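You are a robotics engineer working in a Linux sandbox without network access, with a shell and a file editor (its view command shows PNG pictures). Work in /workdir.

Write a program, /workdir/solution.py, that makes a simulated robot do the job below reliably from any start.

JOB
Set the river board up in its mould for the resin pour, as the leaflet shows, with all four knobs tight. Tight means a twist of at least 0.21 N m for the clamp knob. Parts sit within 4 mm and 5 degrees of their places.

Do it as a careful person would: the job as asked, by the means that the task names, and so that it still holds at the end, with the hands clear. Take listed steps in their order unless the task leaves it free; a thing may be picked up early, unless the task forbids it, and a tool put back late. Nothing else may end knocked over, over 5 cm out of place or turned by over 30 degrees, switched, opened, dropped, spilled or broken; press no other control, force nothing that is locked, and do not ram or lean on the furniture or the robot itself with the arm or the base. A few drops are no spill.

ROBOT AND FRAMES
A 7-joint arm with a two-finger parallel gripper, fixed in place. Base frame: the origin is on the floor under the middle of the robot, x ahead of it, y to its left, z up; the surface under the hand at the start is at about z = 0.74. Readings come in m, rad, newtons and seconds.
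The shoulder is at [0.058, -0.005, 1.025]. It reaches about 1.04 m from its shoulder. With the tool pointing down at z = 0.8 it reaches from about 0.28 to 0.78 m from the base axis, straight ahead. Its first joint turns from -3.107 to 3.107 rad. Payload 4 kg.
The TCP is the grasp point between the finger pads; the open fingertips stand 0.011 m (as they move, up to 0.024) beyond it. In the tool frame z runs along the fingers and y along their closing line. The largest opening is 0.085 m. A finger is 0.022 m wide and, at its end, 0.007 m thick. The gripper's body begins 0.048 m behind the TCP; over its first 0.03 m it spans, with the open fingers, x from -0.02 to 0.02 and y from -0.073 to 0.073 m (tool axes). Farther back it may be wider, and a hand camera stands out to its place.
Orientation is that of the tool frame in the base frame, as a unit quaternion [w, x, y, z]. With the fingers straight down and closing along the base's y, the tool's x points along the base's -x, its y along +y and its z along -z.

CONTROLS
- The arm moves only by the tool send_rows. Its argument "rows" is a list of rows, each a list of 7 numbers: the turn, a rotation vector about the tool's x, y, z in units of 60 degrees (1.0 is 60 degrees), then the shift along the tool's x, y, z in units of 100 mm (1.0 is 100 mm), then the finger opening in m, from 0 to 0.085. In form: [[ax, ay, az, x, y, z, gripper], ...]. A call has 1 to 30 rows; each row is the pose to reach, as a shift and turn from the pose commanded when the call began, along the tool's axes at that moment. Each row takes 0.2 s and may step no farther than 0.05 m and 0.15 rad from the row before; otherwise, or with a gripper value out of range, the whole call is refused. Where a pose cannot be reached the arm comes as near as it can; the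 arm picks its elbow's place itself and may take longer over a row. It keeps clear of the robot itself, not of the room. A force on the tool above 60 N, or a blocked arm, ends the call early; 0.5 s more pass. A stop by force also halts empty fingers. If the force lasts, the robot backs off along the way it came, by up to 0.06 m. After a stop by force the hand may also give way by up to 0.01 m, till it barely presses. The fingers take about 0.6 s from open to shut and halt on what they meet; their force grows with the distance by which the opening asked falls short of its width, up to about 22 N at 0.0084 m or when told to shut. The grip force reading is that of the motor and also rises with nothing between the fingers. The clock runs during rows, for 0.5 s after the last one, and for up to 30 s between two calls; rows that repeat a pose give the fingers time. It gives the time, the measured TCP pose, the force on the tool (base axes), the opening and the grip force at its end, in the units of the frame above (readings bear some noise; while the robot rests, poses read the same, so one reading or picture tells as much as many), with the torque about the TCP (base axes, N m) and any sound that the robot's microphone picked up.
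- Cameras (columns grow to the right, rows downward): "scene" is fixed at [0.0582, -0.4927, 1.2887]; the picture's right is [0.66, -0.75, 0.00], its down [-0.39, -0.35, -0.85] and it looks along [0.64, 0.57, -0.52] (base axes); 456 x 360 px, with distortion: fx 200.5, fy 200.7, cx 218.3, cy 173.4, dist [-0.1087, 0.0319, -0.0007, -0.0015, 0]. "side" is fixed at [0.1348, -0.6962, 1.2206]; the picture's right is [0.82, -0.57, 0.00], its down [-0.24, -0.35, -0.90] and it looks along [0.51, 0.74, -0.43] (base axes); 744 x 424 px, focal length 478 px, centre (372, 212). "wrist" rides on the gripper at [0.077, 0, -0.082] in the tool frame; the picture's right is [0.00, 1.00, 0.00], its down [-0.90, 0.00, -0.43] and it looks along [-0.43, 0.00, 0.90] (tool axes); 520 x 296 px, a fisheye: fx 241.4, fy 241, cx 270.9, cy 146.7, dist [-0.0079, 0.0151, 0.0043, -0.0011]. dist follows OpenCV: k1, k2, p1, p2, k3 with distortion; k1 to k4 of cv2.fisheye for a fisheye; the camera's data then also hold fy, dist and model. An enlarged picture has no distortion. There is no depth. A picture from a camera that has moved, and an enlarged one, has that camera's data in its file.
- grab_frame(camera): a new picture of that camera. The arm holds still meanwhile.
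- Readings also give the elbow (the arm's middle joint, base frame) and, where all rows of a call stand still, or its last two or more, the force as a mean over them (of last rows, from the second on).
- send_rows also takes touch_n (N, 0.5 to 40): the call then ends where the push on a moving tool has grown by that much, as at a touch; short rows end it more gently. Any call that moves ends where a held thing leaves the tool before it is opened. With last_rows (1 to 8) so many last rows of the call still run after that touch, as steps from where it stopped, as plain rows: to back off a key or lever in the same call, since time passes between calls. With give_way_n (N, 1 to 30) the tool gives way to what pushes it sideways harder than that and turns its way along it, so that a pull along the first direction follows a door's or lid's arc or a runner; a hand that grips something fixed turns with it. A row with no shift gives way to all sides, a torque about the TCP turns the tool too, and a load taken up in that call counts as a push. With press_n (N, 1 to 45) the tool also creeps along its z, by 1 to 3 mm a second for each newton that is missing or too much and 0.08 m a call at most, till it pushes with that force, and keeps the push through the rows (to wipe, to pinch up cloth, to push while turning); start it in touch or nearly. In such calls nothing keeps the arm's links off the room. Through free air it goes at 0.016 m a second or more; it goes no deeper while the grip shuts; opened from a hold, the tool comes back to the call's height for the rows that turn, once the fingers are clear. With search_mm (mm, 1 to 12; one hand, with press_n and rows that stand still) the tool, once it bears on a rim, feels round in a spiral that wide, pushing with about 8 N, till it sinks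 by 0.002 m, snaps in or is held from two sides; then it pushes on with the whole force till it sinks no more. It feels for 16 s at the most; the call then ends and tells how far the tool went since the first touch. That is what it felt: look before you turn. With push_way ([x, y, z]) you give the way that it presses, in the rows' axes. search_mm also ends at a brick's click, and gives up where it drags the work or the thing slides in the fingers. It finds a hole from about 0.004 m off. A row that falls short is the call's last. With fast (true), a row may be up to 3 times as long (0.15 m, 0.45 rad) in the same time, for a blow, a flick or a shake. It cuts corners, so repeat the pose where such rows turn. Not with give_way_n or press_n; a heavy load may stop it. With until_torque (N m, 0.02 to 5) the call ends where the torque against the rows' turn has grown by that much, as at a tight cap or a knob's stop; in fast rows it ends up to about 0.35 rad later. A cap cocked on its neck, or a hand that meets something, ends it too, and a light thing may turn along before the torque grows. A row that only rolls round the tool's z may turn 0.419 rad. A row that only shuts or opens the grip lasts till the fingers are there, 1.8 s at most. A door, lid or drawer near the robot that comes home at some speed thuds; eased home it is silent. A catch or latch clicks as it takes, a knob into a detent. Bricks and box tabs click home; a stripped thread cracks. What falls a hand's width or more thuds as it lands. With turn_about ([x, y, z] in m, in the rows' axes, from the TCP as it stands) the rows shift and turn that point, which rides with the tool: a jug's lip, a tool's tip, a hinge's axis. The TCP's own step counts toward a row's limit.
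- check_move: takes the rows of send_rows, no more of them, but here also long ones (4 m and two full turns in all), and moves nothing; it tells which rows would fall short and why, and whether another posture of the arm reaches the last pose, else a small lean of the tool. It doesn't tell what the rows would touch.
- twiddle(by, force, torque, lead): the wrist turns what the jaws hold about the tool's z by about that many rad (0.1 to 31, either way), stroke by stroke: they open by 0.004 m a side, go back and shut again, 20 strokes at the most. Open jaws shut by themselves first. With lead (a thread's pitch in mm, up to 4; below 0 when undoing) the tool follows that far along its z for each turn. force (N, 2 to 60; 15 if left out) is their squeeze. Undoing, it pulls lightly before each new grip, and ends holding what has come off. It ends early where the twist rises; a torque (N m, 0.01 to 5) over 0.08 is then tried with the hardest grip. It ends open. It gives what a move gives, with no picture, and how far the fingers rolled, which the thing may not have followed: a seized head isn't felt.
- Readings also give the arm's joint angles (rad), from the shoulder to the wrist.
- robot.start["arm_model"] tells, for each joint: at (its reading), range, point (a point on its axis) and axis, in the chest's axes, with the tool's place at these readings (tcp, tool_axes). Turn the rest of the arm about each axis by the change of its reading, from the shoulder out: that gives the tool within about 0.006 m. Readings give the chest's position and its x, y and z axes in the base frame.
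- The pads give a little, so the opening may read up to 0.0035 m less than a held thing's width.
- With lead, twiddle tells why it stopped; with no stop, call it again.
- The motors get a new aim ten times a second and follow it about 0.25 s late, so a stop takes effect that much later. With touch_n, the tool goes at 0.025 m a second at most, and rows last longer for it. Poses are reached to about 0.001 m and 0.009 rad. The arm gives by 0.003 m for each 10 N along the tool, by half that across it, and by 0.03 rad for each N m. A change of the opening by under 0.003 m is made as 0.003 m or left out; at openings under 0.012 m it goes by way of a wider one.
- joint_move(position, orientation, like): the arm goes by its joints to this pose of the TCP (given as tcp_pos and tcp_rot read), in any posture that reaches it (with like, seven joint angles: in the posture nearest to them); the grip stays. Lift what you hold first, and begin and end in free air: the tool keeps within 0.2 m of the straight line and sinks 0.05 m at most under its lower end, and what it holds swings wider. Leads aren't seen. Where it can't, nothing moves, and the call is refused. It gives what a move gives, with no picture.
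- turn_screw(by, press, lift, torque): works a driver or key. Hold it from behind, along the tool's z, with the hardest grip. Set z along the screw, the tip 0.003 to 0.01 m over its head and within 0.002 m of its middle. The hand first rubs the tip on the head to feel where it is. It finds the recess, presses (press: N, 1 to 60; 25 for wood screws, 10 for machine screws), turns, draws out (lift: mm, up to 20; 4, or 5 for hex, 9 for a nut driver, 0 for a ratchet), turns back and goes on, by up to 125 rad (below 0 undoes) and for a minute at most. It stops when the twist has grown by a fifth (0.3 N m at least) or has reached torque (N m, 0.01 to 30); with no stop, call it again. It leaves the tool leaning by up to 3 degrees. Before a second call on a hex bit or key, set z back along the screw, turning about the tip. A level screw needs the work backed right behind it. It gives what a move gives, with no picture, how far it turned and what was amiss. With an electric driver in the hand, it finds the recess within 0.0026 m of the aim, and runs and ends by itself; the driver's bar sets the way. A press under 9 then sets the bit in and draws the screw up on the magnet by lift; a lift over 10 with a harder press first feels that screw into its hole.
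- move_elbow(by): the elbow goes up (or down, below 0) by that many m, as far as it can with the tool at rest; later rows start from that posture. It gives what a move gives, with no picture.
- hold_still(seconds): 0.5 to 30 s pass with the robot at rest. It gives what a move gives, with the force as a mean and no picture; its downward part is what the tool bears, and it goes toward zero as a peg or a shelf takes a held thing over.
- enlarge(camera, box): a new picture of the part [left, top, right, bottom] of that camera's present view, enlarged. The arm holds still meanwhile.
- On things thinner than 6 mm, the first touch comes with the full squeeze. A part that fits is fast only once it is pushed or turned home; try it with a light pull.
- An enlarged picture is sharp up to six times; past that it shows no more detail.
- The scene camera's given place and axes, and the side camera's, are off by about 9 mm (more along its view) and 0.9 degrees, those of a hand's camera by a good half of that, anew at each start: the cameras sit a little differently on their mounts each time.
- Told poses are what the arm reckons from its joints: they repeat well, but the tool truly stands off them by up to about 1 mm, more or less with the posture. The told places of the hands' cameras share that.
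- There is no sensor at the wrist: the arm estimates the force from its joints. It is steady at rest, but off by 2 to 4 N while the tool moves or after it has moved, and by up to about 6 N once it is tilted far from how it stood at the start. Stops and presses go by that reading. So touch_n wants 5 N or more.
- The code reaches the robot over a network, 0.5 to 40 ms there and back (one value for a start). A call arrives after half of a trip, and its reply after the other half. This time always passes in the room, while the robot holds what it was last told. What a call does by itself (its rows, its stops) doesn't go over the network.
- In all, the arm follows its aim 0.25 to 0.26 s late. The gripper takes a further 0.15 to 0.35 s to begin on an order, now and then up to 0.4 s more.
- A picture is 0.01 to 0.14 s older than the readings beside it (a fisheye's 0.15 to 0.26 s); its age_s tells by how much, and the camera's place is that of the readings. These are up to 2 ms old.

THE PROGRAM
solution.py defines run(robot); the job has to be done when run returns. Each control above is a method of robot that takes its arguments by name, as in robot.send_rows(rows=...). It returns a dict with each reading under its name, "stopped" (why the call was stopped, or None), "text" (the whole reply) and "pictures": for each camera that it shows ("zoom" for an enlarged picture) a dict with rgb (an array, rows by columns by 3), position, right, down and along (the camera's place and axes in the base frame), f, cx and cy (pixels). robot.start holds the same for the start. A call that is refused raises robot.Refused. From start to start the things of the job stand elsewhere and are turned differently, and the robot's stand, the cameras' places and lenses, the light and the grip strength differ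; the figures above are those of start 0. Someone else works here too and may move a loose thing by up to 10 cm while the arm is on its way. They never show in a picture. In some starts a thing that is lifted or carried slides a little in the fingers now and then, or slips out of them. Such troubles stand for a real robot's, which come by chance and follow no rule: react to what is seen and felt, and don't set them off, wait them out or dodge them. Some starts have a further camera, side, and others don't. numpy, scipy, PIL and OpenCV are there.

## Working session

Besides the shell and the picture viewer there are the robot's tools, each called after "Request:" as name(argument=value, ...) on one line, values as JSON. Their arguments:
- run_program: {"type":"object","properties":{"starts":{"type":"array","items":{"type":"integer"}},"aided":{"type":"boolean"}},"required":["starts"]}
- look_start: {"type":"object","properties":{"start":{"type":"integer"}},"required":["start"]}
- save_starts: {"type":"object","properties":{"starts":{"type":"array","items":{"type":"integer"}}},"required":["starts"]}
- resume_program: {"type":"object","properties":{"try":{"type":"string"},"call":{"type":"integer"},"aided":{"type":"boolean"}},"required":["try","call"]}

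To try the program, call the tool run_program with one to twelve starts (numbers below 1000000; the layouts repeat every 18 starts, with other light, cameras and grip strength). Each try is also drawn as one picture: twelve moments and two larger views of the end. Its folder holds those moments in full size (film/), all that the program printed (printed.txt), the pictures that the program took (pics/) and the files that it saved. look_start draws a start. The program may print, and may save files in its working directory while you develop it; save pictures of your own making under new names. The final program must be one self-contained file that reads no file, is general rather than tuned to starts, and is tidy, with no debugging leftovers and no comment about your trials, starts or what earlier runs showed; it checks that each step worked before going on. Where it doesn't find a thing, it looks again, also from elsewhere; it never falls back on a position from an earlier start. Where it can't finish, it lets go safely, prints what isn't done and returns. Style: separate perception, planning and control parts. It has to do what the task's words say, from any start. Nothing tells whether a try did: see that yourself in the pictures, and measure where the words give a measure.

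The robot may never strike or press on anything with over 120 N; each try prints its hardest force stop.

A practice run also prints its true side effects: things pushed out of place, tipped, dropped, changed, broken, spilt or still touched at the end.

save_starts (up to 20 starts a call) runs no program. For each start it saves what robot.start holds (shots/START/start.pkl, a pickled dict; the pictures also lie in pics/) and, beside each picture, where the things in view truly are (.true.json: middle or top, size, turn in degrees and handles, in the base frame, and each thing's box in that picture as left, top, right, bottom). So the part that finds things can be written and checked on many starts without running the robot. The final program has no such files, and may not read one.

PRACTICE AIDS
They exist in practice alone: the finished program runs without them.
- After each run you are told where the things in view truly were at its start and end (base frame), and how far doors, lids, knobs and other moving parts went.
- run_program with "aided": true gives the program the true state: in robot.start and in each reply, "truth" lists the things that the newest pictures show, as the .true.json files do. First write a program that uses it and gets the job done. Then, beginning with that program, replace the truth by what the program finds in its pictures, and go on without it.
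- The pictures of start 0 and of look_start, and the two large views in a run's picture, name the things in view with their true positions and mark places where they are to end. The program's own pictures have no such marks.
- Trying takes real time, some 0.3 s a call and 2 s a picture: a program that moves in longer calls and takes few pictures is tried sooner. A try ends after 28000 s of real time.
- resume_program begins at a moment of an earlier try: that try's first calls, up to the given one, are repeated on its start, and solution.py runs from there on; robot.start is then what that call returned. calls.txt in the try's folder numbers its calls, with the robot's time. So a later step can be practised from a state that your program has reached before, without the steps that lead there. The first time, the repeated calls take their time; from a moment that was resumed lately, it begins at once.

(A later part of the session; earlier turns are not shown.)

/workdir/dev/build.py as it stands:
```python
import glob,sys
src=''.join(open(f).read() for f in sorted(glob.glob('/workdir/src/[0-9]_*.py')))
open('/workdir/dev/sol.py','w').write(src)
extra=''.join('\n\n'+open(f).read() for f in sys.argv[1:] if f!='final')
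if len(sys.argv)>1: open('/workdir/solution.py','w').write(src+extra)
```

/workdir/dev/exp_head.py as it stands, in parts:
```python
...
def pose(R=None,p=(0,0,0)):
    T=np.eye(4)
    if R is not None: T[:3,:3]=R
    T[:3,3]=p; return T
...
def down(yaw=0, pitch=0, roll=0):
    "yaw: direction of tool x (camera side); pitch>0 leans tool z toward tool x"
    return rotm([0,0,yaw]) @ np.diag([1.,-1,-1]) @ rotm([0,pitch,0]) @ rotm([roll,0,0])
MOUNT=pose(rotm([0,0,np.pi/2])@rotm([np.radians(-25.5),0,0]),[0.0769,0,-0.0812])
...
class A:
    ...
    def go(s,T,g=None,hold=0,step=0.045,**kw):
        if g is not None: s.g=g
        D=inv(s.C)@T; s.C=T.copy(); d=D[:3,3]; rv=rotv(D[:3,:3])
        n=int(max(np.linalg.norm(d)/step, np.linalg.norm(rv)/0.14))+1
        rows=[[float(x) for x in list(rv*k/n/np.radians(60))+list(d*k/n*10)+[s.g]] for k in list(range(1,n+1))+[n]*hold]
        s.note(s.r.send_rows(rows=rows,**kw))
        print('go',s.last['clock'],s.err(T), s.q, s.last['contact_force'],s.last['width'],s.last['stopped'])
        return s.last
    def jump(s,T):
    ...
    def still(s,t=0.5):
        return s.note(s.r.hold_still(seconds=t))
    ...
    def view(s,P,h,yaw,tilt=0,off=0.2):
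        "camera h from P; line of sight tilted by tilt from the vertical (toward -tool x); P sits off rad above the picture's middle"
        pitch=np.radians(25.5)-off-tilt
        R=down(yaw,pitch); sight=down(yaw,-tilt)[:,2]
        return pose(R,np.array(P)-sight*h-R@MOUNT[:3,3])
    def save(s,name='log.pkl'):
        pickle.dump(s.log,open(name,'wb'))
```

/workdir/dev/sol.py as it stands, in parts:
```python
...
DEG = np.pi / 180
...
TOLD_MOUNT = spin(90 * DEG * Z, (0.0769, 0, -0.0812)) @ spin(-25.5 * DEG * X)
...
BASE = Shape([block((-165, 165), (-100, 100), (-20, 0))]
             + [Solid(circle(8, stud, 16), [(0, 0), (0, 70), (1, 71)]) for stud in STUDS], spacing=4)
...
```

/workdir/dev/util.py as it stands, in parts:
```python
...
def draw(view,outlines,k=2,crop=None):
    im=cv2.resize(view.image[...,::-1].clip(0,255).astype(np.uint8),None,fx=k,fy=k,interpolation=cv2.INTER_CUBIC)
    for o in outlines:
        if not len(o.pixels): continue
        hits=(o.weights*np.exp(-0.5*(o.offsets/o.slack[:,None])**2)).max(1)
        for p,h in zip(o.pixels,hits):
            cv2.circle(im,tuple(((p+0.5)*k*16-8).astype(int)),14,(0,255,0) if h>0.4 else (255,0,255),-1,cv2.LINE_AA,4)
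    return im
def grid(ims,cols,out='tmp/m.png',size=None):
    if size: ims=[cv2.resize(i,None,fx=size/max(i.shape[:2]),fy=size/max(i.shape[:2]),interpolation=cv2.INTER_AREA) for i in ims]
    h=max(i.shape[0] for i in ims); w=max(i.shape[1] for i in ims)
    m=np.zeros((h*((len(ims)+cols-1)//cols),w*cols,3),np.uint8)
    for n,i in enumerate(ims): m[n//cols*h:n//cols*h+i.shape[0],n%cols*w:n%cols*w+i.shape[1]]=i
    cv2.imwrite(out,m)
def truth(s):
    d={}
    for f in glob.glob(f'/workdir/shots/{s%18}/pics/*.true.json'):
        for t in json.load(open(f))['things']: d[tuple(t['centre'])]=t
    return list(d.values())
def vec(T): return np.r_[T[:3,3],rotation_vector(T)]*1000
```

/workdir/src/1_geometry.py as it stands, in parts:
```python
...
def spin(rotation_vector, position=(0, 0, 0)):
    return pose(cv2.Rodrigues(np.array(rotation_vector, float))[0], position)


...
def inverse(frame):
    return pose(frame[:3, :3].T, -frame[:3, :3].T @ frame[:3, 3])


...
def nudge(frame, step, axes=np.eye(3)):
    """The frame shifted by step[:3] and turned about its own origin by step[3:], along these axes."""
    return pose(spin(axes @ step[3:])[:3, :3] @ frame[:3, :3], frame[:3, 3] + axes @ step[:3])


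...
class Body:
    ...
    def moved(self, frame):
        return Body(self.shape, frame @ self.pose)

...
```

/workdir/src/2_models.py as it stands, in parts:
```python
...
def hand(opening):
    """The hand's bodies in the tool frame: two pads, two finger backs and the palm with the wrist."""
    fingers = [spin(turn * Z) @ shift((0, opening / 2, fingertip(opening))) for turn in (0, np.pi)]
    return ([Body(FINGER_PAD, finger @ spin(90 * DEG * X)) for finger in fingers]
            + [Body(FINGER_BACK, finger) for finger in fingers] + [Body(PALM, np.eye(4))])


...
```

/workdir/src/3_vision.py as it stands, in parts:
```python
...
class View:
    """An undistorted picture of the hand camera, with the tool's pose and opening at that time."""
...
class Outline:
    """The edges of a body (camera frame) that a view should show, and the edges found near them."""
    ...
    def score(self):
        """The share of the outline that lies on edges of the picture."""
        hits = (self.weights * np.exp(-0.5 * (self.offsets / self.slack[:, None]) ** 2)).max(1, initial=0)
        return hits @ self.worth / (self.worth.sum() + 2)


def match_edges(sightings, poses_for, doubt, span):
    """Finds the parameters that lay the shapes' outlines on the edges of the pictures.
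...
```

View /workdir/tmp/m13.png

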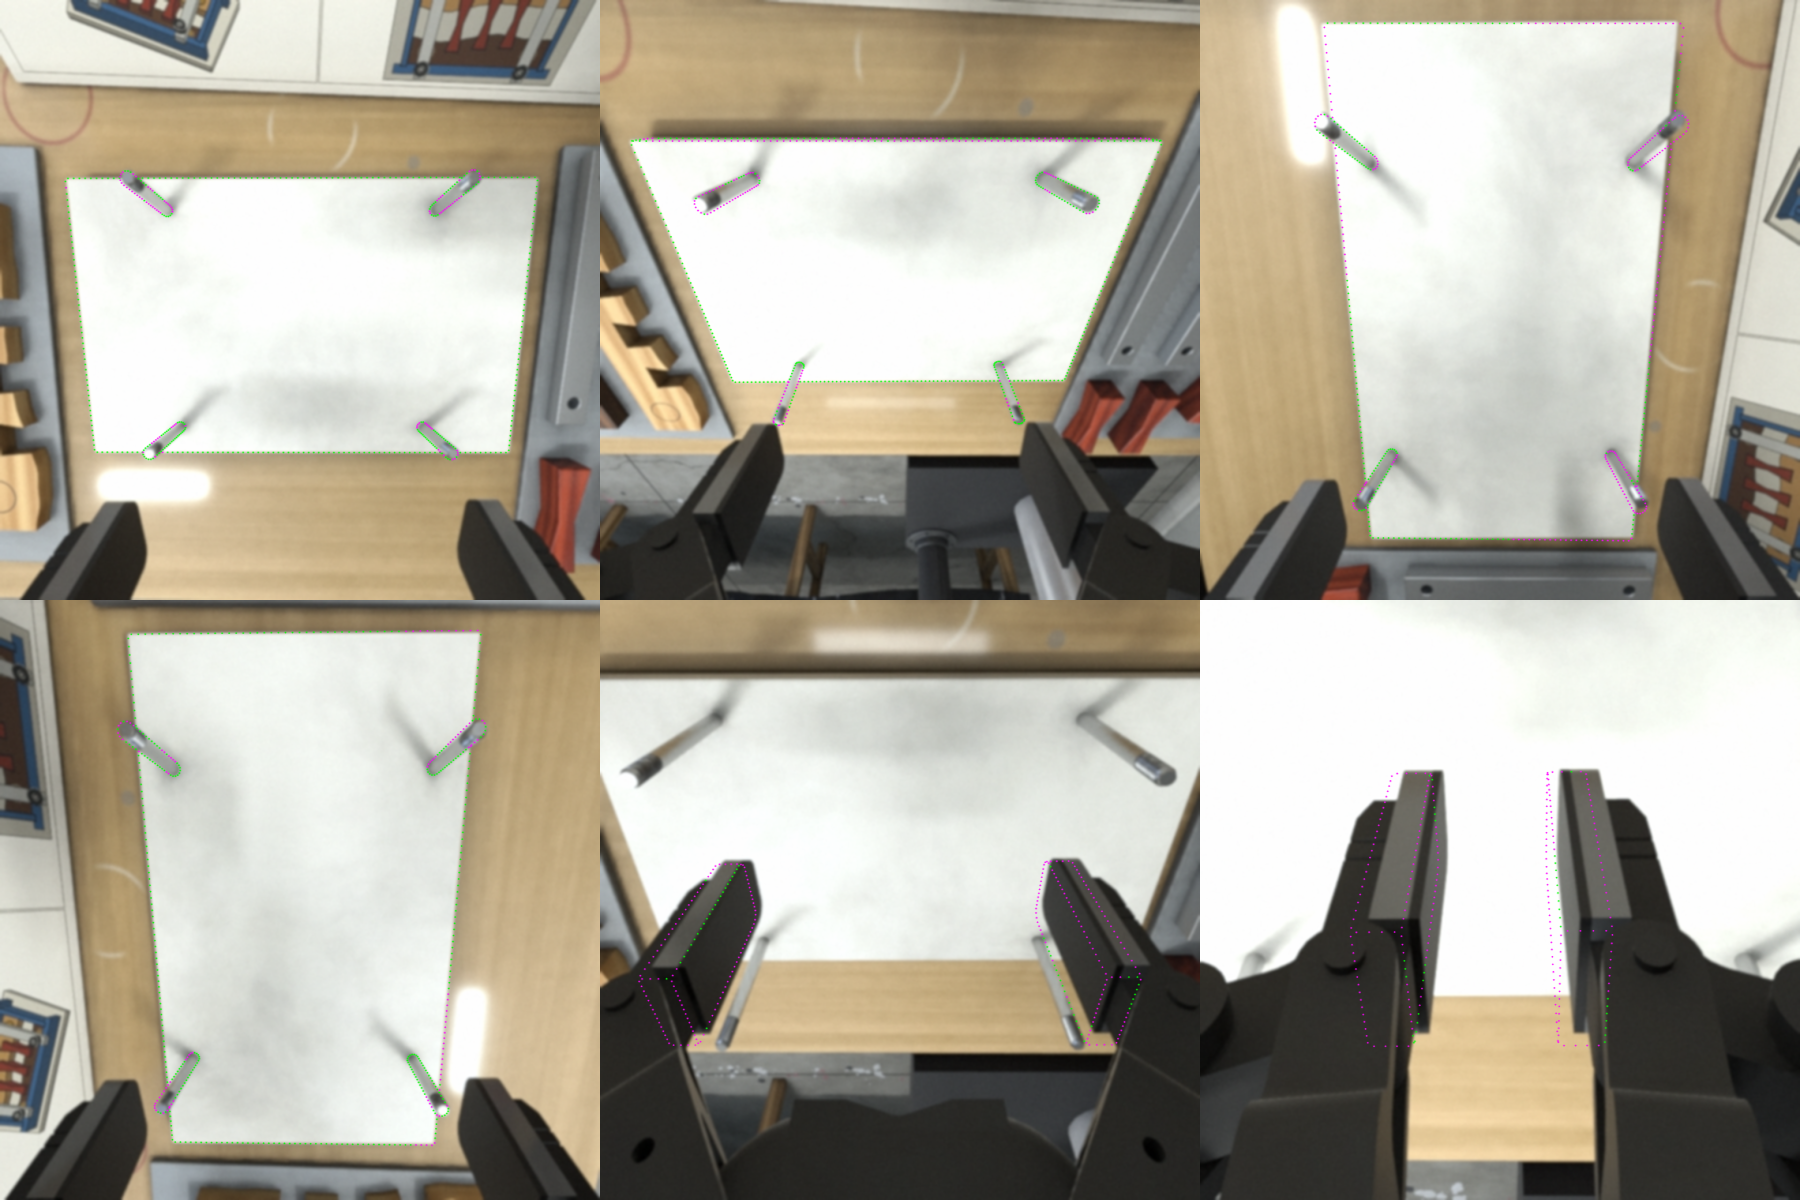

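```bash
cd /workdir && cat > dev/t2.py <<'E'
from util import *
from scipy.optimize import least_squares
def fit1(v,shape,T,doubt,span,hiders=()):
    x,O=match_edges([(v,shape,hiders)],lambda x:[nudge(T,x)],doubt,span); return nudge(T,x),O[0]
res={}
for run,s in [('009_start1',1),('009_start13',13),('005_start6',6)]+[(f'008_start{k}',k) for k in (4,6,7,10,11,13)]:
    log=pickle.load(open(f'runs/{run}/log.pkl','rb'))
    b=[t for t in truth(s) if t['name']=='mould base'][0]; B=spin(b['yaw']*DEG*Z,b['centre'][:2]+[0.76])
    print(run,''.join(l['tag'][:1] for l in log))
    obs=[]
    for l in log:
        if l['tag'] in('s','f','side') or 'pic' not in l: continue
        v=View(l['pic'],l['width']); T=inverse(v.tool@TOLD_MOUNT)@B
        H=[h.moved(inverse(TOLD_MOUNT)) for h in hand(v.opening)[:4]]
        for span in (30,8): T,o=fit1(v,BASE,T,[.012]*3+[.02]*3,span,H)
        print('   ',l['tag'],round(o.score(),2),round(o.share,2),end='')
        if o.score()>0.6: obs.append((v.tool,T))
    print()
    def r(x): return np.concatenate([vec(inverse(nudge(B,x[6:]*[1,1,1,0,0,1]))@t@nudge(TOLD_MOUNT,x[:6])@T)/[1,1,1,3,3,3] for t,T in obs]+[x[:6]/0.008,x[6:]/0.1,[x[8]/0.0005]])
    x=least_squares(r,np.zeros(12),x_scale=1e-3).x
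    print(' mount',(x[:6]*1000).round(1),'base',(x[6:]*1000).round(1)); R=r(x)[:6*len(obs)].reshape(-1,6)*[1,1,1,3,3,3]; print(' rms',np.sqrt((R**2).mean(0)).round(1))
    res[run]=x[:6]
pickle.dump(res,open('tmp/mounts.pkl','wb'))
E
python dev/t2.py
```

```text
009_start1 ssssssssbbbbffsss
    b 0.82 1.0    b 0.63 1.0    b 0.83 1.0    b 0.81 1.0
 mount [-1.  -4.8 -7.5  4.   1.4 13.1] base [-1.2  1.2 -0.   0.   0.  -3.8]
 rms [0.3 0.4 0.7 4.7 4.  7. ]
009_start13 ssssssssbbbbffsss
    b 0.83 1.0    b 0.66 0.99    b 0.82 1.0    b 0.82 1.0
 mount [  0.1   0.8   1.    0.2 -13.3   6.4] base [-1.5  1.6 -0.   0.   0.  -5. ]
 rms [0.8 0.4 0.5 2.8 4.7 4.7]
005_start6 bbbbbbbbbbbb
    base 0.87 1.0    base 0.88 1.0    base 0.89 1.0    base 0.89 1.0    base 0.9 1.0    base 0.87 1.0    base 0.87 1.0    base 0.7 1.0    base 0.7 1.0    base 0.74 1.0    base 0.76 1.0    base 0.88 1.0
 mount [  4.5   5.4 -11.1  -0.2   7.3  -0.6] base [ 0.7 -0.1 -0.2  0.   0.  -1.3]
 rms [0.2 0.3 0.4 1.2 2.  0.2]
008_start4 fwlrfwfwfwfwc
    w 0.33 0.68    l 0.65 0.04    r 0.69 0.04    w 0.33 0.68    w 0.29 0.85    w 0.31 0.86    w 0.27 0.88    c 0.01 0.01
 mount [-0.   0.   2.1  1.7  3.4 -0. ] base [ 4.5  4.2  0.   0.   0.  -0.4]
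 rms [2.8 5.2 5.1 7.3 1.4 0.6]
008_start6 fwlrfwfwfwfwc
    w 0.33 0.79    l 0.68 0.03    r 0.44 0.03    w 0.3 0.73    w 0.3 0.85    w 0.27 0.88    w 0.28 0.92    c 0.0 0.01
 mount [-0.   0.  -1.9  1.6 -0.9 -0. ] base [ 1.7  1.4 -0.   0.   0.  -1.7]
 rms [0.  0.  0.  0.1 0.2 0. ]
008_start7 fwlrfwfwfwfwc
    w 0.35 0.76    l 0.0 0.03    r 0.75 0.03    w 0.33 0.76    w 0.31 0.84    w 0.26 0.83    w 0.25 0.78    c 0.0 0.01
 mount [ 0.1 -0.   1.7 -3.9 -0.9 -0. ] base [-7.9 -1.1  0.   0.   0.   0.1]
 rms [0.  0.  0.  0.1 0.6 0. ]
008_start10 fwlrfwfwfwfwc
    w 0.31 0.75    l 0.53 0.04    r 0.55 0.05    w 0.3 0.7    w 0.3 0.81    w 0.29 0.83    w 0.26 0.93    c 0.0 0.01
 mount [0. 0. 0. 0. 0. 0.] base [0. 0. 0. 0. 0. 0.]
 rms [nan nan nan nan nan nan]
008_start11 fwlrfwfwfwfwc
    w 0.36 0.81    l 0.03 0.04    r 0.52 0.05    w 0.3 0.73    w 0.22 0.82    w 0.26 0.88    w 0.26 0.95    c 0.01 0.01
 mount [0. 0. 0. 0. 0. 0.] base [0. 0. 0. 0. 0. 0.]
 rms [nan nan nan nan nan nan]
008_start13 fwlrfwfwfwfwc
    w 0.32 0.68    l 0.81 0.03    r 0.75 0.04    w 0.31 0.63    w 0.29 0.77    w 0.27 0.71    w 0.27 0.89    c 0.01 0.01
 mount [-0.   0.  -0.7  1.  -0.  -0. ] base [ 1.8  3.5 -0.   0.   0.  -0.3]
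 rms [0.7 2.4 2.3 3.5 0.2 0.6]/workdir/dev/t2.py:21: RuntimeWarning: Mean of empty slice.
  print(' mount',(x[:6]*1000).round(1),'base',(x[6:]*1000).round(1)); R=r(x)[:6*len(obs)].reshape(-1,6)*[1,1,1,3,3,3]; print(' rms',np.sqrt((R**2).mean(0)).round(1))
numpy/_core/_methods.py:136: RuntimeWarning: invalid value encountered in divide
  ret = um.true_divide(
```

```bash
cd /workdir && sed -i 's/^    res\[run\]=x\[:6\]/    res[run]=x[:6]; print(R.round(1)) if run[2]=="9" else 0/; s/+\[(f.008_start.*$/:/' dev/t2.py && python dev/t2.py 2>&1 | head -18; cat runs/009_start1/pics/02*zoom.json | head -30; grep -n "still\|hold" runs/005_start6/calls.txt | head -3; head -c 600 runs/005_start6/calls.txt
```

```text
009_start1 ssssssssbbbbffsss
    b 0.82 1.0    b 0.63 1.0    b 0.83 1.0    b 0.81 1.0
 mount [-1.  -4.8 -7.5  4.   1.4 13.1] base [-1.2  1.2 -0.   0.   0.  -3.8]
 rms [0.3 0.4 0.7 4.7 4.  7. ]
[[ 0.2 -0.6 -0.3  0.1  1.2 -4.1]
 [ 0.1 -0.   0.5 -8.   3.8 -3.7]
 [-0.6  0.2  0.8  4.4  6.9 12.2]
 [ 0.3  0.4 -1.  -2.2 -0.8 -4.4]]
009_start13 ssssssssbbbbffsss
    b 0.83 1.0    b 0.66 0.99    b 0.82 1.0    b 0.82 1.0
 mount [  0.1   0.8   1.    0.2 -13.3   6.4] base [-1.5  1.6 -0.   0.   0.  -5. ]
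 rms [0.8 0.4 0.5 2.8 4.7 4.7]
[[ 1.3 -0.3  0.1  0.  -0.2 -4.3]
 [-0.5  0.4  0.6 -4.5  2.4  0. ]
 [-0.5 -0.5 -0.5 -1.4  8.7  7.6]
 [-0.3  0.3 -0.3 -2.9  2.4 -3.3]]
005_start6 bbbbbbbbbbbb
    base 0.87 1.0    base 0.88 1.0    base 0.89 1.0    base 0.89 1.0    base 0.9 1.0    base 0.87 1.0    base 0.87 1.0    base 0.7 1.0    base 0.7 1.0    base 0.74 1.0    base 0.76 1.0    base 0.88 1.0
{"position": [0.6298, 0.0302, 1.0895], "right": [0.0002, -1.0, 0.0003], "down": [-0.9797, -0.0002, 0.2001], "along": [-0.2001, -0.0003, -0.9797], "f": 372.9, "cx": 262.1, "cy": 360.3, "age_s": 0.232}{"position": [0.7474, 0.0304, 1.004], "right": [0.0024, -1.0, -0.0021], "down": [-0.7973, -0.0031, 0.6036], "along": [-0.6036, 0.0002, -0.7973], "f": 282.8, "cx": 261.9, "cy": 310.7, "age_s": 0.232}{"position": [0.6286, 0.0597, 1.0487], "right": [1.0, 0.0041, 0.0042], "down": [0.003, -0.9695, 0.245], "along": [0.0051, -0.245, -0.9695], "f": 372.9, "cx": 262.1, "cy": 341.6, "age_s": 0.243}{"position": [0.6296, 0.0019, 1.0481], "right": [-1.0, -0.0025, -0.002], "down": [-0.0029, 0.9693, 0.2458], "along": [0.0013, 0.2458, -0.9693], "f": 372.9, "cx": 262.1, "cy": 341.6, "age_s": 0.239}2:2 9.7 s hold_still
3:3 11.2 s hold_still
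6:6 15.9 s hold_still
1 8.7 s joint_move
2 9.7 s hold_still
3 11.2 s hold_still
4 11.2 s enlarge
5 14.9 s joint_move
6 15.9 s hold_still
7 17.4 s hold_still
8 17.4 s enlarge
9 20.4 s joint_move
10 21.4 s hold_still
11 22.9 s hold_still
12 22.9 s enlarge
13 25.7 s joint_move
14 26.7 s hold_still
15 28.2 s hold_still
16 28.2 s enlarge
17 38.8 s joint_move
18 39.8 s hold_still
19 41.3 s hold_still
20 41.3 s enlarge
21 44.1 s joint_move
22 45.1 s hold_still
23 46.6 s hold_still
24 46.6 s enlarge
25 49.6 s joint_move
26 50.6 s hold_still
27 52.1 s hold_still
28 52.1 s enlarge
29 65.9 s joint_move
30 66.9 s hold_still
31
```

```bash
cd /workdir && cat > dev/exp_survey.py <<'E'
def run(robot):
    import builtins
    a=A(robot); pr=builtins.print
    out=open('log.txt','w'); builtins.print=lambda *x,**k: pr(*x,file=out)
    try:
        def campose(az,r,z,pitch,yaw=0):
            R=down(az+yaw,pitch); c=np.array([0.06+r*np.cos(az),r*np.sin(az),z])
            return pose(R,c-R@MOUNT[:3,3])
        def shot(box,tag):
            a.still(0.6)
            r=robot.enlarge(camera='wrist',box=box)
            a.log.append(dict(tag=tag,pic=r['pictures']['zoom'],T=a.T.copy(),C=a.C.copy(),q=a.q.copy(),width=a.last['width']))
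        first=True
        for az,r,p in [(-35,.47,10),(-42,.66,18),(-12,.66,18),(18,.66,18),(48,.66,18),(45,.47,10),(5,.47,10)]:
            T=campose(np.radians(az),r,1.19,np.radians(p))
            if first: a.jump(T); first=False
            else: a.go(T)
            shot([140,0,400,190],'s')
        b=[t for t in robot.start['truth'] if t['name']=='mould base'][0]
        P=np.array(b['centre']); P[2]=0.76; yaw=np.radians(b['yaw'])
        if abs(yaw)<0.5: yaw-=np.pi/2
        a.jump(a.view(P,0.33,yaw+np.pi/2,0.0,0.2)); shot([140,0,400,200],'b')
        a.go(a.view(P,0.29,yaw+np.pi,0.1,0.15)); shot([140,0,400,220],'b')
        a.go(a.view(P,0.29,yaw+np.pi/2,0.3,0.2)); shot([110,0,430,240],'b')
        a.go(a.view(P,0.29,yaw,0.1,0.15)); shot([140,0,400,220],'b')
        a.go(pose(down(yaw),P+down(yaw)[:,0]*0.07+[0,0,0.12])); shot([130,60,410,296],'f')
        a.go(a.C,g=0.03,hold=3); shot([150,60,390,296],'f')
        if int(abs(P[0])*1000)%3==0:
            a.go(a.C,g=0.055,hold=3); shot([150,60,390,296],'f')
            a.go(a.C,g=0.014,hold=3); shot([150,60,390,296],'f')
    finally:
        a.save(); builtins.print=pr; out.close()
E
cat dev/exp_head.py dev/exp_survey.py > solution.py
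```

```text
(no output)
```

Request:
run_program(starts=[1,2,5,6,10,13,14,16], aided=true)

```text
start 1: the program ran to its end; ended at 58 s after 45 calls; force stops 0; side effects: none; picture: runs/010_start1/film.png
truly, at the start (base frame, m): mould base middle [0.63, 0.03, 0.785], turned -90.0 degrees; long mould wall middle [0.574, 0.458, 0.768], turned 2.0 degrees; short mould wall middle [0.681, -0.287, 0.768], turned -90.0 degrees; hold-down bar middle [0.661, -0.177, 0.756], turned -90.0 degrees; long mould wall middle [0.575, 0.409, 0.768], turned 2.0 degrees; short mould wall middle [0.681, -0.342, 0.768], turned -90.0 degrees; hold-down bar middle [0.661, -0.232, 0.756], turned -90.0 degrees; dark wood slab middle [0.577, 0.348, 0.758], turned 2.0 degrees; pale wood slab middle [0.579, 0.253, 0.758], turned 2.0 degrees; bow-tie key middle [0.425, -0.128, 0.752], turned 120.0 degrees; bow-tie key middle [0.49, -0.233, 0.763], turned -90.0 degrees; bow-tie key middle [0.49, -0.288, 0.763], turned -90.0 degrees; pressure pad middle [0.741, -0.401, 0.758], turned -90.0 degrees; pressure pad middle [0.702, -0.449, 0.752], turned -176.0 degrees; pressure pad middle [0.631, -0.401, 0.758], turned -90.0 degrees; pressure pad middle [0.569, -0.38, 0.758], turned -59.0 degrees
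truly, at the end (base frame, m): mould base middle [0.63, 0.03, 0.785], turned -90.0 degrees; long mould wall middle [0.574, 0.458, 0.768], turned 2.0 degrees; short mould wall middle [0.681, -0.287, 0.768], turned -90.0 degrees; hold-down bar middle [0.661, -0.177, 0.756], turned -90.0 degrees; long mould wall middle [0.575, 0.409, 0.768], turned 2.0 degrees; short mould wall middle [0.681, -0.342, 0.768], turned -90.0 degrees; hold-down bar middle [0.661, -0.232, 0.756], turned -90.0 degrees; dark wood slab middle [0.577, 0.348, 0.758], turned 2.0 degrees; pale wood slab middle [0.579, 0.253, 0.758], turned 2.0 degrees; bow-tie key middle [0.425, -0.128, 0.752], turned 120.0 degrees; bow-tie key middle [0.49, -0.233, 0.763], turned -90.0 degrees; bow-tie key middle [0.49, -0.288, 0.763], turned -90.0 degrees; pressure pad middle [0.741, -0.401, 0.758], turned -90.0 degrees; pressure pad middle [0.702, -0.449, 0.752], turned -176.0 degrees; pressure pad middle [0.631, -0.401, 0.758], turned -90.0 degrees; pressure pad middle [0.569, -0.38, 0.758], turned -59.0 degrees

start 2: the program ran to its end; ended at 51 s after 39 calls; force stops 0; side effects: none; picture: runs/010_start2/film.png
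truly, at the start (base frame, m): mould base middle [0.53, 0.13, 0.785], turned -90.0 degrees; long mould wall middle [0.478, 0.56, 0.768], turned 2.0 degrees; short mould wall middle [0.764, -0.185, 0.76], turned -12.0 degrees; hold-down bar middle [0.56, -0.078, 0.756], turned -90.0 degrees; long mould wall middle [0.48, 0.511, 0.768], turned 2.0 degrees; short mould wall middle [0.58, -0.243, 0.768], turned -90.0 degrees; hold-down bar middle [0.56, -0.133, 0.756], turned -90.0 degrees; dark wood slab middle [0.482, 0.449, 0.758], turned 2.0 degrees; pale wood slab middle [0.486, 0.355, 0.758], turned 2.0 degrees; bow-tie key middle [0.389, -0.078, 0.763], turned -90.0 degrees; bow-tie key middle [0.389, -0.133, 0.763], turned -90.0 degrees; bow-tie key middle [0.389, -0.188, 0.763], turned -90.0 degrees; pressure pad middle [0.652, -0.336, 0.754], turned 168.0 degrees; pressure pad middle [0.598, -0.321, 0.758], turned -46.0 degrees; pressure pad middle [0.53, -0.302, 0.758], turned -90.0 degrees; pressure pad middle [0.475, -0.302, 0.758], turned -90.0 degrees
truly, at the end (base frame, m): mould base middle [0.53, 0.13, 0.785], turned -90.0 degrees; long mould wall middle [0.478, 0.56, 0.768], turned 2.0 degrees; short mould wall middle [0.764, -0.185, 0.76], turned -12.0 degrees; hold-down bar middle [0.56, -0.078, 0.756], turned -90.0 degrees; long mould wall middle [0.48, 0.511, 0.768], turned 2.0 degrees; short mould wall middle [0.58, -0.243, 0.768], turned -90.0 degrees; hold-down bar middle [0.56, -0.133, 0.756], turned -90.0 degrees; dark wood slab middle [0.482, 0.449, 0.758], turned 2.0 degrees; pale wood slab middle [0.486, 0.355, 0.758], turned 2.0 degrees; bow-tie key middle [0.389, -0.078, 0.763], turned -90.0 degrees; bow-tie key middle [0.389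, -0.133, 0.763], turned -90.0 degrees; bow-tie key middle [0.389, -0.188, 0.763], turned -90.0 degrees; pressure pad middle [0.652, -0.336, 0.754], turned 168.0 degrees; pressure pad middle [0.598, -0.321, 0.758], turned -46.0 degrees; pressure pad middle [0.53, -0.302, 0.758], turned -90.0 degrees; pressure pad middle [0.475, -0.302, 0.758], turned -90.0 degrees

start 5: the program ran to its end; ended at 53 s after 39 calls; force stops 0; side effects: none; picture: runs/010_start5/film.png
truly, at the start (base frame, m): mould base middle [0.548, 0.131, 0.785], turned -91.0 degrees; long mould wall middle [0.478, 0.565, 0.768], turned 3.0 degrees; short mould wall middle [0.703, -0.182, 0.765], turned -89.0 degrees; hold-down bar middle [0.559, -0.073, 0.756], turned -90.0 degrees; long mould wall middle [0.481, 0.516, 0.768], turned 3.0 degrees; short mould wall middle [0.554, -0.231, 0.768], turned -99.0 degrees; hold-down bar middle [0.559, -0.128, 0.756], turned -90.0 degrees; dark wood slab middle [0.484, 0.454, 0.758], turned 3.0 degrees; pale wood slab middle [0.49, 0.36, 0.758], turned 3.0 degrees; bow-tie key middle [0.388, -0.073, 0.763], turned -90.0 degrees; bow-tie key middle [0.388, -0.128, 0.763], turned -90.0 degrees; bow-tie key middle [0.388, -0.183, 0.763], turned -90.0 degrees; pressure pad middle [0.648, -0.331, 0.754], turned 109.0 degrees; pressure pad middle [0.609, -0.281, 0.758], turned 10.0 degrees; pressure pad middle [0.518, -0.287, 0.758], turned -8.0 degrees; pressure pad middle [0.474, -0.297, 0.758], turned -90.0 degrees
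truly, at the end (base frame, m): mould base middle [0.548, 0.131, 0.785], turned -91.0 degrees; long mould wall middle [0.478, 0.565, 0.768], turned 3.0 degrees; short mould wall middle [0.703, -0.182, 0.765], turned -89.0 degrees; hold-down bar middle [0.559, -0.073, 0.756], turned -90.0 degrees; long mould wall middle [0.481, 0.516, 0.768], turned 3.0 degrees; short mould wall middle [0.554, -0.231, 0.768], turned -99.0 degrees; hold-down bar middle [0.559, -0.128, 0.756], turned -90.0 degrees; dark wood slab middle [0.484, 0.454, 0.758], turned 3.0 degrees; pale wood slab middle [0.49, 0.36, 0.758], turned 3.0 degrees; bow-tie key middle [0.388, -0.073, 0.763], turned -90.0 degrees; bow-tie key middle [0.388, -0.128, 0.763], turned -90.0 degrees; bow-tie key middle [0.388, -0.183, 0.763], turned -90.0 degrees; pressure pad middle [0.648, -0.331, 0.754], turned 109.0 degrees; pressure pad middle [0.609, -0.281, 0.758], turned 10.0 degrees; pressure pad middle [0.518, -0.287, 0.758], turned -8.0 degrees; pressure pad middle [0.474, -0.297, 0.758], turned -90.0 degrees

start 6: the program ran to its end; ended at 55 s after 45 calls; force stops 0; side effects: none; picture: runs/010_start6/film.png
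truly, at the start (base frame, m): mould base middle [0.48, 0.08, 0.785], turned -90.0 degrees; long mould wall middle [0.45, 0.512, 0.768], turned 0.0 degrees; short mould wall middle [0.726, -0.219, 0.76], turned 13.0 degrees; hold-down bar middle [0.51, -0.128, 0.756], turned -90.0 degrees; long mould wall middle [0.45, 0.463, 0.768], turned 0.0 degrees; short mould wall middle [0.53, -0.293, 0.768], turned -90.0 degrees; hold-down bar middle [0.51, -0.183, 0.756], turned -90.0 degrees; dark wood slab middle [0.45, 0.402, 0.758], turned 0.0 degrees; pale wood slab middle [0.45, 0.307, 0.758], turned 0.0 degrees; bow-tie key middle [0.347, -0.068, 0.759], turned -172.0 degrees; bow-tie key middle [0.314, -0.171, 0.763], turned 70.0 degrees; bow-tie key middle [0.339, -0.238, 0.763], turned -90.0 degrees; pressure pad middle [0.626, -0.374, 0.754], turned 63.0 degrees; pressure pad middle [0.569, -0.385, 0.754], turned 9.0 degrees; pressure pad middle [0.552, -0.343, 0.758], turned 99.0 degrees; pressure pad middle [0.425, -0.352, 0.758], turned -90.0 degrees
truly, at the end (base frame, m): mould base middle [0.48, 0.08, 0.785], turned -90.0 degrees; long mould wall middle [0.45, 0.512, 0.768], turned 0.0 degrees; short mould wall middle [0.726, -0.219, 0.76], turned 13.0 degrees; hold-down bar middle [0.51, -0.128, 0.756], turned -90.0 degrees; long mould wall middle [0.45, 0.463, 0.768], turned 0.0 degrees; short mould wall middle [0.53, -0.293, 0.768], turned -90.0 degrees; hold-down bar middle [0.51, -0.183, 0.756], turned -90.0 degrees; dark wood slab middle [0.45, 0.402, 0.758], turned 0.0 degrees; pale wood slab middle [0.45, 0.307, 0.758], turned 0.0 degrees; bow-tie key middle [0.347, -0.068, 0.759], turned -172.0 degrees; bow-tie key middle [0.314, -0.171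, 0.763], turned 70.0 degrees; bow-tie key middle [0.339, -0.238, 0.763], turned -90.0 degrees; pressure pad middle [0.626, -0.374, 0.754], turned 63.0 degrees; pressure pad middle [0.569, -0.385, 0.754], turned 9.0 degrees; pressure pad middle [0.552, -0.343, 0.758], turned 99.0 degrees; pressure pad middle [0.425, -0.352, 0.758], turned -90.0 degrees

start 10: the program ran to its end; ended at 49 s after 39 calls; force stops 0; side effects: none; picture: runs/010_start10/film.png
truly, at the start (base frame, m): mould base middle [0.43, 0.08, 0.785], turned -90.0 degrees; long mould wall middle [0.4, 0.512, 0.768], turned 0.0 degrees; short mould wall middle [0.48, -0.238, 0.768], turned -90.0 degrees; hold-down bar middle [0.46, -0.128, 0.756], turned -90.0 degrees; long mould wall middle [0.4, 0.463, 0.768], turned 0.0 degrees; short mould wall middle [0.48, -0.293, 0.768], turned -90.0 degrees; hold-down bar middle [0.46, -0.183, 0.756], turned -90.0 degrees; dark wood slab middle [0.4, 0.402, 0.758], turned 0.0 degrees; pale wood slab middle [0.4, 0.307, 0.758], turned 0.0 degrees; bow-tie key middle [0.258, -0.094, 0.761], turned 19.0 degrees; bow-tie key middle [0.273, -0.177, 0.763], turned 81.0 degrees; bow-tie key middle [0.347, -0.232, 0.763], turned -80.0 degrees; pressure pad middle [0.543, -0.385, 0.754], turned -142.0 degrees; pressure pad middle [0.459, -0.348, 0.758], turned 112.0 degrees; pressure pad middle [0.38, -0.363, 0.758], turned 119.0 degrees; pressure pad middle [0.376, -0.317, 0.758], turned 101.0 degrees
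truly, at the end (base frame, m): mould base middle [0.43, 0.08, 0.785], turned -90.0 degrees; long mould wall middle [0.4, 0.512, 0.768], turned 0.0 degrees; short mould wall middle [0.48, -0.238, 0.768], turned -90.0 degrees; hold-down bar middle [0.46, -0.128, 0.756], turned -90.0 degrees; long mould wall middle [0.4, 0.463, 0.768], turned 0.0 degrees; short mould wall middle [0.48, -0.293, 0.768], turned -90.0 degrees; hold-down bar middle [0.46, -0.183, 0.756], turned -90.0 degrees; dark wood slab middle [0.4, 0.402, 0.758], turned 0.0 degrees; pale wood slab middle [0.4, 0.307, 0.758], turned 0.0 degrees; bow-tie key middle [0.258, -0.094, 0.761], turned 19.0 degrees; bow-tie key middle [0.273, -0.177, 0.763], turned 81.0 degrees; bow-tie key middle [0.347, -0.232, 0.763], turned -80.0 degrees; pressure pad middle [0.543, -0.385, 0.754], turned -142.0 degrees; pressure pad middle [0.459, -0.348, 0.758], turned 112.0 degrees; pressure pad middle [0.38, -0.363, 0.758], turned 119.0 degrees; pressure pad middle [0.376, -0.317, 0.758], turned 101.0 degrees

start 13: the program ran to its end; ended at 58 s after 45 calls; force stops 0; side effects: none; picture: runs/010_start13/film.png
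truly, at the start (base frame, m): mould base middle [0.438, 0.23, 0.785], turned -89.0 degrees; long mould wall middle [0.433, 0.712, 0.749], turned 179.0 degrees; short mould wall middle [0.48, -0.088, 0.768], turned -90.0 degrees; hold-down bar middle [0.46, 0.022, 0.756], turned -90.0 degrees; long mould wall middle [0.487, 0.62, 0.768], turned -179.0 degrees; short mould wall middle [0.48, -0.143, 0.768], turned -90.0 degrees; hold-down bar middle [0.46, -0.033, 0.756], turned -90.0 degrees; dark wood slab middle [0.398, 0.558, 0.758], turned -1.0 degrees; pale wood slab middle [0.396, 0.463, 0.758], turned -1.0 degrees; bow-tie key middle [0.289, 0.022, 0.763], turned -90.0 degrees; bow-tie key middle [0.289, -0.033, 0.763], turned -90.0 degrees; bow-tie key middle [0.341, -0.087, 0.763], turned 84.0 degrees; pressure pad middle [0.558, -0.219, 0.758], turned 71.0 degrees; pressure pad middle [0.496, -0.188, 0.758], turned 139.0 degrees; pressure pad middle [0.43, -0.202, 0.758], turned -90.0 degrees; pressure pad middle [0.364, -0.249, 0.752], turned -4.0 degrees
truly, at the end (base frame, m): mould base middle [0.438, 0.23, 0.785], turned -89.0 degrees; long mould wall middle [0.433, 0.712, 0.749], turned 179.0 degrees; short mould wall middle [0.48, -0.088, 0.768], turned -90.0 degrees; hold-down bar middle [0.46, 0.022, 0.756], turned -90.0 degrees; long mould wall middle [0.487, 0.62, 0.768], turned -179.0 degrees; short mould wall middle [0.48, -0.143, 0.768], turned -90.0 degrees; hold-down bar middle [0.46, -0.033, 0.756], turned -90.0 degrees; dark wood slab middle [0.398, 0.558, 0.758], turned -1.0 degrees; pale wood slab middle [0.396, 0.463, 0.758], turned -1.0 degrees; bow-tie key middle [0.289, 0.022, 0.763], turned -90.0 degrees; bow-tie key middle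 [0.289, -0.033, 0.763], turned -90.0 degrees; bow-tie key middle [0.341, -0.087, 0.763], turned 84.0 degrees; pressure pad middle [0.558, -0.219, 0.758], turned 71.0 degrees; pressure pad middle [0.496, -0.188, 0.758], turned 139.0 degrees; pressure pad middle [0.43, -0.202, 0.758], turned -90.0 degrees; pressure pad middle [0.364, -0.249, 0.752], turned -4.0 degrees

start 14: the program ran to its end; ended at 58 s after 45 calls; force stops 0; side effects: none; picture: runs/010_start14/film.png
truly, at the start (base frame, m): mould base middle [0.501, 0.086, 0.785], turned 0.0 degrees; long mould wall middle [0.484, 0.507, 0.768], turned -2.0 degrees; short mould wall middle [0.796, -0.202, 0.76], turned -153.0 degrees; hold-down bar middle [0.56, -0.128, 0.756], turned -90.0 degrees; long mould wall middle [0.482, 0.458, 0.768], turned -2.0 degrees; short mould wall middle [0.58, -0.293, 0.768], turned -90.0 degrees; hold-down bar middle [0.56, -0.183, 0.756], turned -90.0 degrees; dark wood slab middle [0.479, 0.397, 0.758], turned -2.0 degrees; pale wood slab middle [0.475, 0.302, 0.758], turned -2.0 degrees; bow-tie key middle [0.389, -0.128, 0.763], turned -90.0 degrees; bow-tie key middle [0.342, -0.288, 0.763], turned 84.0 degrees; bow-tie key middle [0.389, -0.238, 0.763], turned -90.0 degrees; pressure pad middle [0.663, -0.372, 0.758], turned -88.0 degrees; pressure pad middle [0.585, -0.352, 0.758], turned -90.0 degrees; pressure pad middle [0.54, -0.373, 0.758], turned -121.0 degrees; pressure pad middle [0.475, -0.352, 0.758], turned -90.0 degrees
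truly, at the end (base frame, m): mould base middle [0.501, 0.086, 0.785], turned 0.0 degrees; long mould wall middle [0.484, 0.507, 0.768], turned -2.0 degrees; short mould wall middle [0.796, -0.202, 0.76], turned -153.0 degrees; hold-down bar middle [0.56, -0.128, 0.756], turned -90.0 degrees; long mould wall middle [0.482, 0.458, 0.768], turned -2.0 degrees; short mould wall middle [0.58, -0.293, 0.768], turned -90.0 degrees; hold-down bar middle [0.56, -0.183, 0.756], turned -90.0 degrees; dark wood slab middle [0.479, 0.397, 0.758], turned -2.0 degrees; pale wood slab middle [0.475, 0.302, 0.758], turned -2.0 degrees; bow-tie key middle [0.389, -0.128, 0.763], turned -90.0 degrees; bow-tie key middle [0.342, -0.288, 0.763], turned 84.0 degrees; bow-tie key middle [0.389, -0.238, 0.763], turned -90.0 degrees; pressure pad middle [0.663, -0.372, 0.758], turned -88.0 degrees; pressure pad middle [0.585, -0.352, 0.758], turned -90.0 degrees; pressure pad middle [0.54, -0.373, 0.758], turned -121.0 degrees; pressure pad middle [0.475, -0.352, 0.758], turned -90.0 degrees

start 16: the program ran to its end; ended at 51 s after 39 calls; force stops 0; side effects: none; picture: runs/010_start16/film.png
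truly, at the start (base frame, m): mould base middle [0.58, 0.23, 0.785], turned -90.0 degrees; long mould wall middle [0.573, 0.694, 0.766], turned -16.0 degrees; short mould wall middle [0.829, -0.102, 0.76], turned -17.0 degrees; hold-down bar middle [0.61, 0.022, 0.756], turned -90.0 degrees; long mould wall middle [0.55, 0.613, 0.768], turned 0.0 degrees; short mould wall middle [0.63, -0.143, 0.768], turned -90.0 degrees; hold-down bar middle [0.61, -0.033, 0.756], turned -90.0 degrees; dark wood slab middle [0.55, 0.552, 0.758], turned 0.0 degrees; pale wood slab middle [0.55, 0.457, 0.758], turned 0.0 degrees; bow-tie key middle [0.426, 0.084, 0.759], turned -171.0 degrees; bow-tie key middle [0.439, -0.033, 0.763], turned -90.0 degrees; bow-tie key middle [0.478, -0.078, 0.763], turned 99.0 degrees; pressure pad middle [0.724, -0.196, 0.754], turned 153.0 degrees; pressure pad middle [0.635, -0.202, 0.758], turned -90.0 degrees; pressure pad middle [0.58, -0.202, 0.758], turned -90.0 degrees; pressure pad middle [0.534, -0.193, 0.758], turned 82.0 degrees
truly, at the end (base frame, m): mould base middle [0.58, 0.23, 0.785], turned -90.0 degrees; long mould wall middle [0.573, 0.694, 0.766], turned -16.0 degrees; short mould wall middle [0.829, -0.102, 0.76], turned -17.0 degrees; hold-down bar middle [0.61, 0.022, 0.756], turned -90.0 degrees; long mould wall middle [0.55, 0.613, 0.768], turned 0.0 degrees; short mould wall middle [0.63, -0.143, 0.768], turned -90.0 degrees; hold-down bar middle [0.61, -0.033, 0.756], turned -90.0 degrees; dark wood slab middle [0.55, 0.552, 0.758], turned 0.0 degrees; pale wood slab middle [0.55, 0.457, 0.758], turned 0.0 degrees; bow-tie key middle [0.426, 0.084, 0.759], turned -171.0 degrees; bow-tie key middle [0.439,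 -0.033, 0.763], turned -90.0 degrees; bow-tie key middle [0.478, -0.078, 0.763], turned 99.0 degrees; pressure pad middle [0.724, -0.196, 0.754], turned 153.0 degrees; pressure pad middle [0.635, -0.202, 0.758], turned -90.0 degrees; pressure pad middle [0.58, -0.202, 0.758], turned -90.0 degrees; pressure pad middle [0.534, -0.193, 0.758], turned 82.0 degrees
```

```bash
cd /workdir && cat > dev/t2.py <<'E'
from util import *
from scipy.optimize import least_squares
def fit1(v,shape,T,doubt,span,hiders=()):
    x,O=match_edges([(v,shape,hiders)],lambda x:[nudge(T,x)],doubt,span); return nudge(T,x),O[0]
res={}; ims=[]
for s in (1,2,5,6,10,13,14,16):
    log=pickle.load(open(f'runs/010_start{s}/log.pkl','rb'))
    b=[t for t in truth(s) if t['name']=='mould base'][0]; B=spin(b['yaw']*DEG*Z,b['centre'][:2]+[0.76])
    obs=[]; sc=[]
    for l in log:
        if l['tag']!='b': continue
        v=View(l['pic'],l['width']); T=inverse(v.tool@TOLD_MOUNT)@B
        H=[h.moved(inverse(TOLD_MOUNT)) for h in hand(v.opening)[:4]]
        for span in (30,8): T,o=fit1(v,BASE,T,[.012]*3+[.02]*3,span,H)
        sc.append(o.score())
        if o.score()>0.6: obs.append((v.tool,T))
    def r(x): return np.concatenate([vec(inverse(nudge(B,x[6:]*[1,1,1,0,0,1]))@t@nudge(TOLD_MOUNT,x[:6])@T)/[1,1,1,3,3,3] for t,T in obs]+[x[:6]/0.02,x[6:]/0.1,[x[8]/0.0005]])
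    x=least_squares(r,np.zeros(12),x_scale=1e-3).x
    R=r(x)[:6*len(obs)].reshape(-1,6)*[1,1,1,3,3,3]
    print(s,np.round(sc,2),'mount',(x[:6]*1000).round(1),'rms',np.sqrt((R**2).mean(0)).round(1))
    res[s]=(nudge(TOLD_MOUNT,x[:6]),nudge(B,x[6:]*[1,1,1,0,0,1]))
    if s in(1,13,6):
        for l in [l for l in log if l['tag']=='f'][:2]:
            v=View(l['pic'],l['width']); H=[h.moved(inverse(res[s][0])) for h in hand(v.opening)]
            v.image=255*(v.image/255)**0.6
            ims.append(draw(v,[Outline(v,h,[],2) for h in H[:2]])[400:900])
grid(ims,2,size=900)
pickle.dump(res,open('tmp/mounts.pkl','wb'))
E
python dev/t2.py
```

```text
1 [0.82 0.83 0.83 0.8 ] mount [ 0.  -4.9 -7.2  4.5  0.6  3. ] rms [0.  0.1 0.2 0.6 0.8 0.3]
2 [0.86 0.86 0.85 0.83] mount [-5.2 -4.4 -4.2 -0.4 -1.9 -1.2] rms [0.1 0.2 0.1 0.4 0.5 0.1]
5 [0.85 0.84 0.85 0.84] mount [ 5.5  2.3 -0.7 -7.1 -3.8  5.6] rms [0.2 0.2 0.2 3.5 1.9 0.5]
6 [0.88 0.84 0.6  0.86] mount [  4.    3.8  -7.8   8.3   6.9 -37.5] rms [2.2 3.  4.9 1.8 1.6 0.5]
10 [0.87 0.85 0.85 0.85] mount [-0.2 -1.  -6.8  1.2  6.2  4.4] rms [0.1 0.2 0.2 0.7 1.  0.3]
13 [0.83 0.82 0.83 0.82] mount [  0.7   0.8   1.    0.9 -13.1  11.4] rms [0.1 0.1 0.1 0.9 1.6 0.3]
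14 [0.86 0.86 0.85 0.87] mount [  0.6   3.    8.3   4.3 -11.6   5.9] rms [0.2 0.2 0.2 2.1 2.8 0.3]
16 [0.86 0.85 0.86 0.83] mount [ 0.8 -2.7  0.8  5.8 -0.1  0.5] rms [0.1 0.1 0.1 0.7 0.9 0.1]
```

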